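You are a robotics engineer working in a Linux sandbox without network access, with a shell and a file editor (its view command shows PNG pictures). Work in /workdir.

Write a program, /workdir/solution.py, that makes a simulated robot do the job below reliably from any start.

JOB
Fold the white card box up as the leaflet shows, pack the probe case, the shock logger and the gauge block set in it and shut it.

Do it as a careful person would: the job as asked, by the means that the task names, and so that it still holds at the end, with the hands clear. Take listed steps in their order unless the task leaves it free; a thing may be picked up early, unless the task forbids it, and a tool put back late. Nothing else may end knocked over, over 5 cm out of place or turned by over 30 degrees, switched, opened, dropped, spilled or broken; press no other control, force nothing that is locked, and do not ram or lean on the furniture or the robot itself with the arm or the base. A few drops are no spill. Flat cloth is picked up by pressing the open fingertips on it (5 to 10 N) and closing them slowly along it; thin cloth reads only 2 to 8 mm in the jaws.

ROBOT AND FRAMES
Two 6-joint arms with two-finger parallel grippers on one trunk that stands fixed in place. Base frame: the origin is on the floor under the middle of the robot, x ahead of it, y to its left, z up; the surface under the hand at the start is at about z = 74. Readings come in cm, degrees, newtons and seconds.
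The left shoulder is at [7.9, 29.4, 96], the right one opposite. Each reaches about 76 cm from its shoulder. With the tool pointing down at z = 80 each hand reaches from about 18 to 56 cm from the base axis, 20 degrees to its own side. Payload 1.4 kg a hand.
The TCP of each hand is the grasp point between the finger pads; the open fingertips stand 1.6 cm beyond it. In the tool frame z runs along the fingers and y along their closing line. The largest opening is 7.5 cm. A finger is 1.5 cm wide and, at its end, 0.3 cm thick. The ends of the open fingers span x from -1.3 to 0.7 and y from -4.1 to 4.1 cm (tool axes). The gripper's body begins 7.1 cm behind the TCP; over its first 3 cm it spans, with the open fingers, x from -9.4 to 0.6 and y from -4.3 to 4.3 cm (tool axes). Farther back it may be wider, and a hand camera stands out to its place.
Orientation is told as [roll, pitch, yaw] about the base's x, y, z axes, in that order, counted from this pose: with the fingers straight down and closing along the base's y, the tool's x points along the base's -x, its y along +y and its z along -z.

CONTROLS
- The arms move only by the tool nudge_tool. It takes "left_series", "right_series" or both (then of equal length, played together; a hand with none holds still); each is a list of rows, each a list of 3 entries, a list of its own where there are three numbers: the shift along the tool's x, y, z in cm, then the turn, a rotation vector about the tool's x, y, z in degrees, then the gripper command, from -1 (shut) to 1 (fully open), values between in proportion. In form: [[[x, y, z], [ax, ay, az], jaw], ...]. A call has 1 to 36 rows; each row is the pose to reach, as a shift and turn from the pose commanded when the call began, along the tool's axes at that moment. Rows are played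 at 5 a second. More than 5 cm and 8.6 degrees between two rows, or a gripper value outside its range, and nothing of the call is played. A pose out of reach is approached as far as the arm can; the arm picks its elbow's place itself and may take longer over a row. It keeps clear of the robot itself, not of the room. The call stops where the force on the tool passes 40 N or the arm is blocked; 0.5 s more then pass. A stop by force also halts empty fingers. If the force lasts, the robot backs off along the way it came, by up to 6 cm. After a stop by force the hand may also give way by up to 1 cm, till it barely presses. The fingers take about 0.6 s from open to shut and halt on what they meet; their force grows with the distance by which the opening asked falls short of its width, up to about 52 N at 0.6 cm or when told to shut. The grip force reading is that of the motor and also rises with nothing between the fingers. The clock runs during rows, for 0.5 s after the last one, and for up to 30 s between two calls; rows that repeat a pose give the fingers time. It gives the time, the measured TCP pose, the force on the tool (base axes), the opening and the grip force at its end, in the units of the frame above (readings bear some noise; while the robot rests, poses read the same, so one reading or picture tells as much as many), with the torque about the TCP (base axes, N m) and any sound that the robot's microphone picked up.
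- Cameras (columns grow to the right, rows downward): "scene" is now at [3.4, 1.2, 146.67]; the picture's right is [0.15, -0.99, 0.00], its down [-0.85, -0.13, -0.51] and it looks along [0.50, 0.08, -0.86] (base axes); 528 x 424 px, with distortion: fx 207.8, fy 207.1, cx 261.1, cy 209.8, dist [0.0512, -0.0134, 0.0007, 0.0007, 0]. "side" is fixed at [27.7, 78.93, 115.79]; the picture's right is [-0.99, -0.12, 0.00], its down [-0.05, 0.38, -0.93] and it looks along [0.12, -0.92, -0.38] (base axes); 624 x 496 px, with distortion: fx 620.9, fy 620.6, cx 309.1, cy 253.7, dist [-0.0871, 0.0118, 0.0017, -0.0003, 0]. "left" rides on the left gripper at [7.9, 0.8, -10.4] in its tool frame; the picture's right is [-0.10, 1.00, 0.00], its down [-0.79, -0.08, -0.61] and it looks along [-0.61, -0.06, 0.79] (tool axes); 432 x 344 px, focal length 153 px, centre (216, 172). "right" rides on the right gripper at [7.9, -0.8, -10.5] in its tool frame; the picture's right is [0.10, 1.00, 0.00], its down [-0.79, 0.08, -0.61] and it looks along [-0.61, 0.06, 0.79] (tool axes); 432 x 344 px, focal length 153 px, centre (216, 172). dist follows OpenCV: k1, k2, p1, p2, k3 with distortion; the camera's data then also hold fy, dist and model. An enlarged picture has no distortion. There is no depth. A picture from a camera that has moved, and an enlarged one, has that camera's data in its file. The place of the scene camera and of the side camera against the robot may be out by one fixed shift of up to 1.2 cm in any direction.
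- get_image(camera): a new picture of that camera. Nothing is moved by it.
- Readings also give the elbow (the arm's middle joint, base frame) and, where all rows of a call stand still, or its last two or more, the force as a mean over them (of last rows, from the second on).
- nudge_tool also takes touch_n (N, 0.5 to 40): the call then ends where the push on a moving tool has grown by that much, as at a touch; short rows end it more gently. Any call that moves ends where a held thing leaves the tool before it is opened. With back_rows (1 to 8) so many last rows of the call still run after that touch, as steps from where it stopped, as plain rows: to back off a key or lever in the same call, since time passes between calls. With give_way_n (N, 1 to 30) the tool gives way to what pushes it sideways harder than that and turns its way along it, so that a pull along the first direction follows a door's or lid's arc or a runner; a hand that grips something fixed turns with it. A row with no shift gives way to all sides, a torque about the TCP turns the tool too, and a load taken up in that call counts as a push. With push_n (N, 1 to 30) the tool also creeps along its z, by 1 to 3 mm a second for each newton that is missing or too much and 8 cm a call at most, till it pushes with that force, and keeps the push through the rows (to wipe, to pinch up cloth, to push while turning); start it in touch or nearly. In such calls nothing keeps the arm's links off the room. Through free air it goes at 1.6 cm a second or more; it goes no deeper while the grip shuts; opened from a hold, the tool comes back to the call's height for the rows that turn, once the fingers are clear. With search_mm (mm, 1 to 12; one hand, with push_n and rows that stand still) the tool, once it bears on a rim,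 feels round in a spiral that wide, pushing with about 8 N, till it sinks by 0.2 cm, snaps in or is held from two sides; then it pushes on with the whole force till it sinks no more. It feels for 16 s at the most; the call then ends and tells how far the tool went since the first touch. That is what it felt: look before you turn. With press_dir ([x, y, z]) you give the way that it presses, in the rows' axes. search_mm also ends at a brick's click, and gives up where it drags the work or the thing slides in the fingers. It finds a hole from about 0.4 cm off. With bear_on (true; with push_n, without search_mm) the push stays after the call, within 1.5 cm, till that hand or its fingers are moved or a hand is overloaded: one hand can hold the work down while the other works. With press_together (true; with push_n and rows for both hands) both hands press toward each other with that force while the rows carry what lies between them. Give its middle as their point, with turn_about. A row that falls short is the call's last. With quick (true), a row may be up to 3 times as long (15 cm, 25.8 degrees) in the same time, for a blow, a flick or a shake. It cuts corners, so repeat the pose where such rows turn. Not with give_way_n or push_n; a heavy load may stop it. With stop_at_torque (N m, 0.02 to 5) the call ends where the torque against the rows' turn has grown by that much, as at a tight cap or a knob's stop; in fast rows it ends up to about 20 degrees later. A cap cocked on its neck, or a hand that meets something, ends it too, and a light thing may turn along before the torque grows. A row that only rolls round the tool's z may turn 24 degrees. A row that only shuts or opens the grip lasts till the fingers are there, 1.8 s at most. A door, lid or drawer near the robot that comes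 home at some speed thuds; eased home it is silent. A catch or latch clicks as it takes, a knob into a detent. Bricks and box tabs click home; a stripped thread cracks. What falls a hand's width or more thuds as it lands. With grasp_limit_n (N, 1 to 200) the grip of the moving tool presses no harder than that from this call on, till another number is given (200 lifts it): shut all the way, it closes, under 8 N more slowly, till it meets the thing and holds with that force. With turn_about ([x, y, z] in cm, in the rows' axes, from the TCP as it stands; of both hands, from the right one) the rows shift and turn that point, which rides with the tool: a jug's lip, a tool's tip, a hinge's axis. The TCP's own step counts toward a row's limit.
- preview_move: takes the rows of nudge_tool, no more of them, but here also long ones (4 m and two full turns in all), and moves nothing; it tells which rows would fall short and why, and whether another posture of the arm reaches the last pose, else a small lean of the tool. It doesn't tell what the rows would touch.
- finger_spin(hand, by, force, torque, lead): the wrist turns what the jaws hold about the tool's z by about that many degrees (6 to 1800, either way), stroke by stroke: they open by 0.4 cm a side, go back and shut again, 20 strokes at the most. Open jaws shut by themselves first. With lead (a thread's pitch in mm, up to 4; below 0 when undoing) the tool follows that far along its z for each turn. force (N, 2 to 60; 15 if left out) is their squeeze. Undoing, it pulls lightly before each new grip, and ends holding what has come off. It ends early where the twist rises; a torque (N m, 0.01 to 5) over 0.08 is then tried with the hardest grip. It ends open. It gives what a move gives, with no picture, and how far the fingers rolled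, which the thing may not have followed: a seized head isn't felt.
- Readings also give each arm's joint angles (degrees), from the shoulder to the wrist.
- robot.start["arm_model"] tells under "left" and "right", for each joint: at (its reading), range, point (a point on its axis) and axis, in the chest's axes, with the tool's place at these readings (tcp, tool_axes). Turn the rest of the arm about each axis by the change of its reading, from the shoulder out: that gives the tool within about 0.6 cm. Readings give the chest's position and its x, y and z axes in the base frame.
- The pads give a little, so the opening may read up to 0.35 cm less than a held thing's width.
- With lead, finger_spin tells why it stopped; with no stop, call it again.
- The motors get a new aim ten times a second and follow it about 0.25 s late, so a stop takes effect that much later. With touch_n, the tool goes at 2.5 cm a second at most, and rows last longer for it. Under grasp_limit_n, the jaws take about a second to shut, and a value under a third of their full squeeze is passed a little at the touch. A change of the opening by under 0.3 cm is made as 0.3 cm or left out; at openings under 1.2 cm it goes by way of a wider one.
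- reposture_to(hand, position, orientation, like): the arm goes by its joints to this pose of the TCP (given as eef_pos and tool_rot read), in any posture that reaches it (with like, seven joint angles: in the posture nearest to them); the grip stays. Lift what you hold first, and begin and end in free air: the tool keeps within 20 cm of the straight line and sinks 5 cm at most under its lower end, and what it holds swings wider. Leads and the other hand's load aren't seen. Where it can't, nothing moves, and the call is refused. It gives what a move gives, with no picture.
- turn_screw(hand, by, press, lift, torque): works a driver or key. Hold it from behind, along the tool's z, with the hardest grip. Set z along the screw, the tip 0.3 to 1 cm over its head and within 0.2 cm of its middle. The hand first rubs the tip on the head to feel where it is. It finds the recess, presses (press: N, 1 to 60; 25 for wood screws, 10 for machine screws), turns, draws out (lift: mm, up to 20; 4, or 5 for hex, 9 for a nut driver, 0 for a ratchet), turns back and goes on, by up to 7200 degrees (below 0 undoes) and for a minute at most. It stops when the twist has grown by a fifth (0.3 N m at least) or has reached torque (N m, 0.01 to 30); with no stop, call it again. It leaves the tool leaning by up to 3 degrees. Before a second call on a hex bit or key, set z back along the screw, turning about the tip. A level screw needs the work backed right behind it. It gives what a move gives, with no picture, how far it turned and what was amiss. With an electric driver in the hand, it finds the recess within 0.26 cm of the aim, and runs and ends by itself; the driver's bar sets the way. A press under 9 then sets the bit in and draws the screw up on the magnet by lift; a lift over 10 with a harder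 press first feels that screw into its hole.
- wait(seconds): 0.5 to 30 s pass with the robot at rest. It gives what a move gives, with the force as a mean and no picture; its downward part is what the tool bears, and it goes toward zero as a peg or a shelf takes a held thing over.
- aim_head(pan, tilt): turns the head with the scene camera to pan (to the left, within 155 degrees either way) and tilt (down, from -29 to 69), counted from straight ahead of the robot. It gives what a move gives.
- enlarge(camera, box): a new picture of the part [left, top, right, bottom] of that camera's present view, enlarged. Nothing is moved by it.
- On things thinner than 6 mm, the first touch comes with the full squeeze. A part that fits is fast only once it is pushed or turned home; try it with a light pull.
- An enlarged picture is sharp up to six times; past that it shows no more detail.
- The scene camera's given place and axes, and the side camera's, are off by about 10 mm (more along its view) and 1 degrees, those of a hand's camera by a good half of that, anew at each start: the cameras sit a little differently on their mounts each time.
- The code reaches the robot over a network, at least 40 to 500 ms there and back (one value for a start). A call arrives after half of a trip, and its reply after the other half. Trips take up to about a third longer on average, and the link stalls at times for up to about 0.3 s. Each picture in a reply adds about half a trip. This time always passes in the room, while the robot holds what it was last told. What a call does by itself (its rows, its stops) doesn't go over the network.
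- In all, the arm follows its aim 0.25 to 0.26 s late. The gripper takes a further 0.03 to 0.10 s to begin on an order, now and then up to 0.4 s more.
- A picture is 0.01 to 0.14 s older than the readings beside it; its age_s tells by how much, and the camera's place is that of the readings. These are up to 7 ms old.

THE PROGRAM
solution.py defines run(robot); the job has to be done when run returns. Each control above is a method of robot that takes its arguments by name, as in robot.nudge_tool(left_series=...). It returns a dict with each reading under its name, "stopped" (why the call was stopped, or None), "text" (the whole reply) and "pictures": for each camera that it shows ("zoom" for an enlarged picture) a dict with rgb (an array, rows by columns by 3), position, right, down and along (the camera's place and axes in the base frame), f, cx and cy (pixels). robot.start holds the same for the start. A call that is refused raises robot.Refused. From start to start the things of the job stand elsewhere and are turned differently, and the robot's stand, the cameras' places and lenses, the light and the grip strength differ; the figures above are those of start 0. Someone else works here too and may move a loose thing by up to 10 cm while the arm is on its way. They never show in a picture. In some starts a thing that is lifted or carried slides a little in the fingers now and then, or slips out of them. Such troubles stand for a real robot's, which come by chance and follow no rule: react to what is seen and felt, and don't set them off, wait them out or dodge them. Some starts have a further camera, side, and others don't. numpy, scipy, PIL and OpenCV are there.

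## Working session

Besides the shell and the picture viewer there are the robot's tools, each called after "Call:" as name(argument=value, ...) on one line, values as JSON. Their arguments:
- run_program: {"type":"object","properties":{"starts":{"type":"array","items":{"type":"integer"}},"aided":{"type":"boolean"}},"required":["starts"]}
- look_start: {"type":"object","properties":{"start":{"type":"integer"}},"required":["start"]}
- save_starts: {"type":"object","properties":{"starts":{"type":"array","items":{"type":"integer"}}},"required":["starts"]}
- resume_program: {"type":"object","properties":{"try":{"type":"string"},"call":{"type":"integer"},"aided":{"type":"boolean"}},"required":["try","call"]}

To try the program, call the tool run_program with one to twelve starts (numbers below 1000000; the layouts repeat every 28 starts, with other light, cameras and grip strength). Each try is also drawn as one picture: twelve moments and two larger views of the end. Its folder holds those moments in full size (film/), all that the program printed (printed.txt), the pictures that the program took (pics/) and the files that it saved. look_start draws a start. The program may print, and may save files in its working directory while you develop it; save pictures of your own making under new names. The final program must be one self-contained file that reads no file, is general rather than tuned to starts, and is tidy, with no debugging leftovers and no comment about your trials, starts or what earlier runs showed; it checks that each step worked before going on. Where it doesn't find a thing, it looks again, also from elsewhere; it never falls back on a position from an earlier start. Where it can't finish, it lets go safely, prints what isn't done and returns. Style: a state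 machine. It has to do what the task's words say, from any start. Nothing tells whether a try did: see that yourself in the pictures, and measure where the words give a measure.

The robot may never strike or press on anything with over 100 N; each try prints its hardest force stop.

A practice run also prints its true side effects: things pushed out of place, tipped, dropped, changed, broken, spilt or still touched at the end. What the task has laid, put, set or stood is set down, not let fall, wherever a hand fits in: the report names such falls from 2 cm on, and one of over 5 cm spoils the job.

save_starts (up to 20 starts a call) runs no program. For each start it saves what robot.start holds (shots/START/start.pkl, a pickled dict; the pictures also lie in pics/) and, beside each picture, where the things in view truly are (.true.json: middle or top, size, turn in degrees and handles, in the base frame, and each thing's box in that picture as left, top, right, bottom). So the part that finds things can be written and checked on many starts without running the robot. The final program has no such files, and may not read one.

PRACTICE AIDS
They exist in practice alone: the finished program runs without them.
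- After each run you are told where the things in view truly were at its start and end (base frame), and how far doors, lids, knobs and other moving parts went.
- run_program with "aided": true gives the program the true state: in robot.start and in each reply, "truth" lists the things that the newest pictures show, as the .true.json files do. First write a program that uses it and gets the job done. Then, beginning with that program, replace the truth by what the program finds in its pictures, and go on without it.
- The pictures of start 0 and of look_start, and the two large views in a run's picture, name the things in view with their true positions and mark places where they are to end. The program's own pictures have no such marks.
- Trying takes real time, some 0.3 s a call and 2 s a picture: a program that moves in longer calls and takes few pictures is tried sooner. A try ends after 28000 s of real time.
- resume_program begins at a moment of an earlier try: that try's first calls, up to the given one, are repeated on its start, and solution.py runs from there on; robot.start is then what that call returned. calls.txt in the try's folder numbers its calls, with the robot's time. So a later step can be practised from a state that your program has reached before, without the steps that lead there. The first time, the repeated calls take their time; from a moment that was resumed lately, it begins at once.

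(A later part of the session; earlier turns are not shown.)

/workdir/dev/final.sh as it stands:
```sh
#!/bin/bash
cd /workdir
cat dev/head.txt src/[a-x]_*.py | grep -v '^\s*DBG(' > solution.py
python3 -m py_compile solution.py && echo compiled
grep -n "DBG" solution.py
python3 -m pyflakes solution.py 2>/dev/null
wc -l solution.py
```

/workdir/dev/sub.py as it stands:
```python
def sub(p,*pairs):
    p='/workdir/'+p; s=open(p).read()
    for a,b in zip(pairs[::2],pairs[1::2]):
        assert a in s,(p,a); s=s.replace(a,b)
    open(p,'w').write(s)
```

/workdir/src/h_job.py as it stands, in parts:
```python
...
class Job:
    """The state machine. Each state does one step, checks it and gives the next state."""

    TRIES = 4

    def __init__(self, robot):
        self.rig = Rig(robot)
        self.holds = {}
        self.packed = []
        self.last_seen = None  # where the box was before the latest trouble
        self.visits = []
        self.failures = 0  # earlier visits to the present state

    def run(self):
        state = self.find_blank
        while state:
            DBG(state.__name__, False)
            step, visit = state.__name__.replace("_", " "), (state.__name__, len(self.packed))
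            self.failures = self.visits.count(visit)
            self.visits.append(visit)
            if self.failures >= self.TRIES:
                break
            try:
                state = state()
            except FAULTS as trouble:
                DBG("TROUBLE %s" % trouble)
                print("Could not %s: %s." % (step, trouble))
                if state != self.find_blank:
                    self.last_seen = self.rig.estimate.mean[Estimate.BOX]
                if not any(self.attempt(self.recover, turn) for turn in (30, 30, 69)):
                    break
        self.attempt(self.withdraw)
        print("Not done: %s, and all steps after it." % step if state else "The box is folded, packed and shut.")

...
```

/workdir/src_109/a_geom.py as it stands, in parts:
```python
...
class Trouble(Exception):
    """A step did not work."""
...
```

```bash
cd /workdir; python3 - <<'E'
exec(open('/workdir/dev/sub.py').read())
sub('src/h_job.py','    TRIES = 4\n','    TRIES = 6\n','''        self.failures = 0  # earlier visits to the present state''','''        self.failures = 0  # earlier visits to the present state, counted up to three''','''            self.failures = self.visits.count(visit)
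            self.visits.append(visit)
            if self.failures >= self.TRIES:
                break
''','''            self.failures = min(self.visits.count(visit), 3)
            self.visits.append(visit)
            if self.visits.count(visit) > self.TRIES:
                break
''')
E
cat > /tmp/e.py <<'E'
CHEAT=False; STOP='shut'; PICS=True
_put=put
def put(rig,name,lean):
    _put(rig,name,lean); raise Trouble('pretend')
E
python3 dev/afresh.py 162 pack "setup((40,-11,90),sp=89,sm=89,fep=90,fem=90,bep=90,bem=90,F=89.5,T=83,I=96,B=43,L=6,fl=69,wp=96,wm=92); g.clicks=2"
```

```text
(no output)
```

Call:
resume_program(try="110_start162", call=457, aided=true)

```text
start 162: the program ran to its end; ended at 1289 s after 126 calls; force stops 0; side effects: none; picture: runs/114_start162/film.png
truly, at the start (base frame, cm): white card box middle [38.8, -15.6, 74.1], turned 148.0 degrees; probe case middle [39.3, 13.1, 75.4], turned 96.0 degrees; white card box inside top [38.7, -15.7, 74.3], turned 148.0 degrees; shock logger middle [47.0, 14.3, 75.4], turned 103.0 degrees; gauge block set middle [31.7, 11.9, 75.3], turned 101.0 degrees; white card box back wall middle [33.2, -24.6, 74.1], turned to -0.0 degrees (shut 90.0, open 0.0); white card box right side middle [29.0, -9.4, 74.1], turned to 0.0 degrees (shut 90.0, open 0.0); white card box right back ear middle [23.4, -18.4, 74.1], turned to 0.0 degrees (shut 90.0, open 0.0); white card box front wall middle [44.4, -6.6, 74.1], turned to -0.0 degrees (shut 90.0, open 0.0); white card box left side middle [48.6, -21.7, 74.1], turned to 0.0 degrees (shut 90.0, open 0.0); white card box wall top middle [45.9, -4.2, 74.1], turned to -0.0 degrees (shut 90.0, open 0.0); white card box right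 front ear middle [34.7, -0.3, 74.1], turned to -0.0 degrees (shut 90.0, open 0.0); white card box left back ear middle [43.0, -30.7, 74.1], turned to 0.0 degrees (shut 90.0, open 0.0); white card box inner wall middle [47.4, -1.9, 74.1], turned to 0.0 degrees (shut 90.0, open 0.0); white card box lid middle [27.8, -33.1, 74.1], turned to 0.0 degrees (shut 90.0, open 0.0); white card box left front ear middle [54.3, -12.6, 74.1], turned to -0.0 degrees (shut 90.0, open 0.0)
truly, at the end (base frame, cm): white card box middle [42.1, -10.8, 74.1], turned -180.0 degrees; probe case middle [47.8, -11.2, 75.3], turned 91.0 degrees; white card box inside top [42.2, -11.0, 74.3], turned -180.0 degrees; shock logger middle [42.5, -10.8, 75.3], turned 90.0 degrees; gauge block set middle [37.1, -10.3, 75.2], turned 91.0 degrees; white card box right side middle [33.0, -10.9, 76.6], turned to 88.9 degrees (shut 90.0, open 0.0); white card box wall top middle [42.1, -2.9, 79.1], turned to 85.0 degrees (shut 90.0, open 0.0); white card box inner wall middle [42.1, -3.3, 76.7], turned to 94.1 degrees (shut 90.0, open 0.0); white card box front wall middle [42.1, -2.6, 76.6], turned to 89.4 degrees (shut 90.0, open 0.0); white card box right back ear middle [35.8, -18.6, 76.6], turned to 91.2 degrees (shut 90.0, open 0.0); white card box back wall middle [42.2, -20.8, 75.8], turned to 43.1 degrees (shut 90.0, open 0.0); white card box left side middle [51.3, -10.7, 76.6], turned to 89.5 degrees (shut 90.0, open 0.0); white card box left back ear middle [48.6, -18.5, 76.6], turned to 92.0 degrees (shut 90.0, open 0.0); white card box right lid wing middle [33.8, -26.3, 84.8], turned to 96.8 degrees (shut 90.0, open 0.0); white card box lid middle [42.3, -27.5, 83.4], turned to 6.7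 degrees (shut 90.0, open 0.0); white card box left lid wing middle [50.9, -26.2, 84.8], turned to 92.5 degrees (shut 90.0, open 0.0)
truly, parts that move: white card box back wall turns from 90 (shut) to 0 (open) degrees: -0 at the start, -0 to 43.3 on the way, 43.1 at the end; white card box right side turns from 90 (shut) to 0 (open) degrees: 0 at the start, 0 to 88.9 on the way, 88.9 at the end; white card box right back ear turns from 90 (shut) to 0 (open) degrees: 0 at the start, 0 to 91.2 on the way, 91.2 at the end; white card box front wall turns from 90 (shut) to 0 (open) degrees: -0 at the start, -0 to 89.4 on the way, 89.4 at the end; white card box left side turns from 90 (shut) to 0 (open) degrees: 0 at the start, 0 to 89.5 on the way, 89.5 at the end; white card box wall top turns from 90 (shut) to 0 (open) degrees: -0 at the start, -0 to 85 on the way, 85 at the end; white card box right front ear turns from 90 (shut) to 0 (open) degrees: -0 at the start, -0 to -0 on the way, -0 at the end; white card box left back ear turns from 90 (shut) to 0 (open) degrees: 0 at the start, 0 to 92 on the way, 92 at the end
Could not pack: pretend.
Could not pack: pretend.
Could not pack: pretend.
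```

```bash
cd /workdir; cut -c1-230 runs/114_start162/log.txt | sed 's/s+=.*//; s/F=[0-9].*//' | grep -v " lag \|goods"; cp -r src src_114; dev/final.sh; awk 'length>128' solution.py; cp solution.py dev/final_115.py; sed -n 1,175p solution.py
```

```text
== find_blank
1111 #5 survey [ 42. -10.  93.] 0.80
1120 #11 look l m0.87 twice box 42.2 -10.8 y90 t0 (+0.4 +1.0 +2)| 
1121 #13 look l m0.88 box 42.2 -10.8 y90 t0 (+0.5 +1.0 +1)| 
== pack
1140 #29 look l m0.87 twice box 42.2 -10.8 y90 t0 (+1.2 +1.2 +4)| 
1143 #31 put: l [ 0.7 -7.8  0.8] [ 0.5 -4.5  0.8] w3.4 g35 F[-3 -2  1]  
1146 #33 TROUBLE pretend: l [ 0.6 -8.5  9.6] [ 0.3 -4.4  9.5] w4.0 g0 F[ 3  2 -1]  
1152 #37 survey [ 42.   -10.    90.98] 0.77
1159 #40 look l m0.86 box 42.2 -10.8 y90 t0 (+1.3 +0.9 +4)| 
== again pack
1159 #40 place lid: [43.5 -9.9 93.9] 3.2 -> [ 40. -11.  90.] 0.6
1164 #43 look l m0.86 box 42.2 -10.8 y90 t0 (+1.5 +1.0 +5)| 
1164 #44 berth 0.70 0.00
1175 #49 look l m0.86 box 42.3 -10.8 y90 t0 (+1.4 +1.1 +5)| 
1175 #50 berth 0.85 0.00
== again pack
1196 #66 look l m0.86 box 42.3 -10.8 y90 t0 (+1.4 +1.1 +4)| 
1199 #68 put: l [ 0.9 -3.8  1.5] [0.6 0.3 1.5] w4.1 g33 F[-1 -1  2]  
1202 #70 TROUBLE pretend: l [ 0.8 -4.5  9.2] [0.4 0.3 9.2] w4.8 g0 F[-2  0 -1]  
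1208 #74 survey [ 42.   -10.4   91.31] 0.75
1216 #78 look l m0.83 twice box 42.3 -10.8 y90 t0 (+1.3 +0.6 +4)| 
== again pack
1216 #78 place lid: [ 43.6 -10.2  94.1] 3.6 -> [ 40. -11.  90.] 0.6
1219 #80 look l m0.90 box 42.3 -10.8 y90 t0 (+1.3 +0.9 +4)| 
1219 #81 berth 0.82 0.00
1230 #86 look l m0.89 box 42.3 -10.8 y90 t0 (+1.4 +1.0 +4)| 
1230 #87 berth 0.84 0.00
== again pack
1253 #105 look l m0.81 box 42.3 -10.8 y90 t0 (+1.2 +1.0 +3)| 
1257 #107 put: l [0.8 1.9 1. ] [0.6 6.4 1. ] w4.5 g36 F[5 2 2]  
1260 #109 TROUBLE pretend: l [0.8 1.2 8.8] [0.4 6.4 8.8] w5.2 g0 F[-3 -3 -1]  
1266 #113 survey [ 42.   -10.    90.42] 0.75
1272 #115 look l m0.84 box 42.2 -10.8 y90 t0 (+1.2 +0.3 +3)| 
== again pack
1272 #115 place lid: [ 43.4 -10.5  93.3] 5.6 -> [ 40. -13.  90.] 1.8
1277 #119 look l m0.87 twice box 42.2 -10.8 y90 t0 (+1.1 +0.4 +2)| 
1277 #120 berth 1.00 0.00
1288 #125 look l m0.89 box 42.1 -10.8 y90 t0 (+1.1 +0.6 +2)| 
1288 #126 berth 1.00 0.00
== shut
real 109 t 1288
compiled
2310 solution.py
"""Fold the white card box, pack the probe case, the shock logger and the gauge block set in it, and shut it.

The head camera finds the blank and the things round it. The hands' cameras then keep a model of the card
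up to date (its place, the angle of each crease, the errors of the arms' joints), and all moves are given
in the box's own frame. The steps are the states of `Job`; each one is checked before the next begins.
"""

import copy
import itertools
import re

import cv2
import numpy as np
from scipy.optimize import least_squares
from scipy.spatial import ConvexHull
from scipy.spatial.transform import Rotation

UP = np.array([0.0, 0.0, 1.0])
TOOL_DOWN = np.diag([-1.0, 1.0, -1.0])
TABLE = 74.0
TIP = np.array([0.0, 0.0, 1.6])
OPEN = 7.5


class Trouble(Exception):
    """A step did not work."""


# ---------------------------------------------------------------- geometry

def vec(*values):
    return np.array(values, float)


def unit(v):
    v = np.asarray(v, float)
    return v / np.linalg.norm(v)


def sind(a):
    return np.sin(np.radians(a))


def cosd(a):
    return np.cos(np.radians(a))


def wrap(a):
    return (a + 180.0) % 360.0 - 180.0


def rot(axis, degrees):
    x, y, z = unit(axis)
    k = np.array([[0, -z, y], [z, 0, -x], [-y, x, 0]])
    return np.eye(3) + sind(degrees) * k + (1 - cosd(degrees)) * k @ k


def rotvec(matrix):
    return Rotation.from_matrix(matrix).as_rotvec(degrees=True)


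def rigid(turn=None, shift=(0, 0, 0)):
    pose = np.eye(4)
    if turn is not None:
        pose[:3, :3] = turn
    pose[:3, 3] = shift
    return pose


def turn_about(point, axis, degrees):
    turn = rot(axis, degrees)
    return rigid(turn, np.asarray(point, float) - turn @ point)


def inverse(pose):
    return rigid(pose[:3, :3].T, -pose[:3, :3].T @ pose[:3, 3])


def apply(pose, points):
    return np.asarray(points, float) @ pose[:3, :3].T + pose[:3, 3]


def planar(x, y, z, yaw):
    return rigid(rot(UP, yaw), (x, y, z))


def raised(pose, height):
    return rigid(None, height * UP) @ pose


def heading(azimuth):
    return vec(cosd(azimuth), sind(azimuth), 0)


def azimuth_of(way):
    return np.degrees(np.arctan2(way[1], way[0]))


def aim(tip, z, x, point=TIP):
    """Tool pose with `point` at `tip`, the fingers along z and the camera toward x."""
    z = unit(z)
    x = unit(np.asarray(x, float) - z * (z @ x))
    turn = np.array([x, np.cross(z, x), z]).T
    return rigid(turn, np.asarray(tip, float) - turn @ point)


def leaning(tip, azimuth, lean, camera):
    """Tool pose whose body leans toward `azimuth`, with its camera toward the azimuth `camera`."""
    turn = rot(heading(azimuth + 90), lean)
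    return aim(tip, turn @ -UP, turn @ heading(camera))


def blend(a, b, share):
    turn = Rotation.from_rotvec(share * rotvec(a[:3, :3].T @ b[:3, :3]), degrees=True)
    return rigid(a[:3, :3] @ turn.as_matrix(), a[:3, 3] + share * (b[:3, 3] - a[:3, 3]))


def gap(a, b):
    """Distance (cm) and angle (degrees) between two poses."""
    return np.linalg.norm(a[:3, 3] - b[:3, 3]), np.linalg.norm(rotvec(a[:3, :3].T @ b[:3, :3]))


def from_reading(position, rpy):
    return rigid(Rotation.from_euler("xyz", rpy, degrees=True).as_matrix() @ TOOL_DOWN, position)


class Chain:
    """Kinematics of one arm, from the model that the robot gives."""

    JOINTS = [0, 1, 3, 4, 5, 6]

    def __init__(self, model, chest):
        self.zero = np.array(model["at"])[self.JOINTS]
        self.limits = np.array(model["range"])[self.JOINTS]
        self.points = apply(chest, np.array(model["point"])[self.JOINTS])
        self.axes = np.array([chest[:3, :3] @ unit(model["axis"][j]) for j in self.JOINTS])
        u, _, v = np.linalg.svd(np.array(model["tool_axes"]).T)
        self.tool = chest @ rigid(u @ v, model["tcp"])

    def forward(self, q):
        """Tool pose, and a point and the direction of each joint's axis."""
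        pose, points, axes = np.eye(4), [], []
        for point, axis, angle in zip(self.points, self.axes, q - self.zero):
            points.append(apply(pose, point))
            axes.append(pose[:3, :3] @ axis)
            pose = pose @ turn_about(point, axis, angle)
        return pose @ self.tool, np.array(points), np.array(axes)

    def solve(self, goal, q, limited=True):
        """Joint angles for a tool pose, and by how much (cm) they miss it."""
        q = np.array(q, float)
        for _ in range(40):
            pose, points, axes = self.forward(q)
            error = np.r_[goal[:3, 3] - pose[:3, 3],
                          20 * np.radians(rotvec(goal[:3, :3] @ pose[:3, :3].T))]
            if error @ error < 1e-4:
                break
            jac = np.vstack([np.cross(axes, pose[:3, 3] - points).T, 20 * axes.T])
            step = np.degrees(jac.T @ np.linalg.solve(jac @ jac.T + 0.5 * np.eye(6), error))
            moved = q + step * min(1.0, 25 / np.abs(step).max())
            moved = np.clip(moved, *self.limits.T) if limited else moved
            if np.abs(moved - q).max() < 1e-3:
                break
            q = moved
        return q, np.linalg.norm(error)

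    def posture(self, goal, q):
        """Like solve, but also tried from the middle of the wrist's range."""
        found = self.solve(goal, q)
        if found[1] < 0.2:
            return found
        return min(found, self.solve(goal, np.r_[self.zero[:3], 45, 90, 0]), key=lambda result: result[1])

# ---------------------------------------------------------------- the card blank
# Box frame: origin under the floor's middle, x toward the front wall, z up.
```

```bash
cd /workdir
cmp solution.py dev/final_115.py
```

```text
(no output)
```

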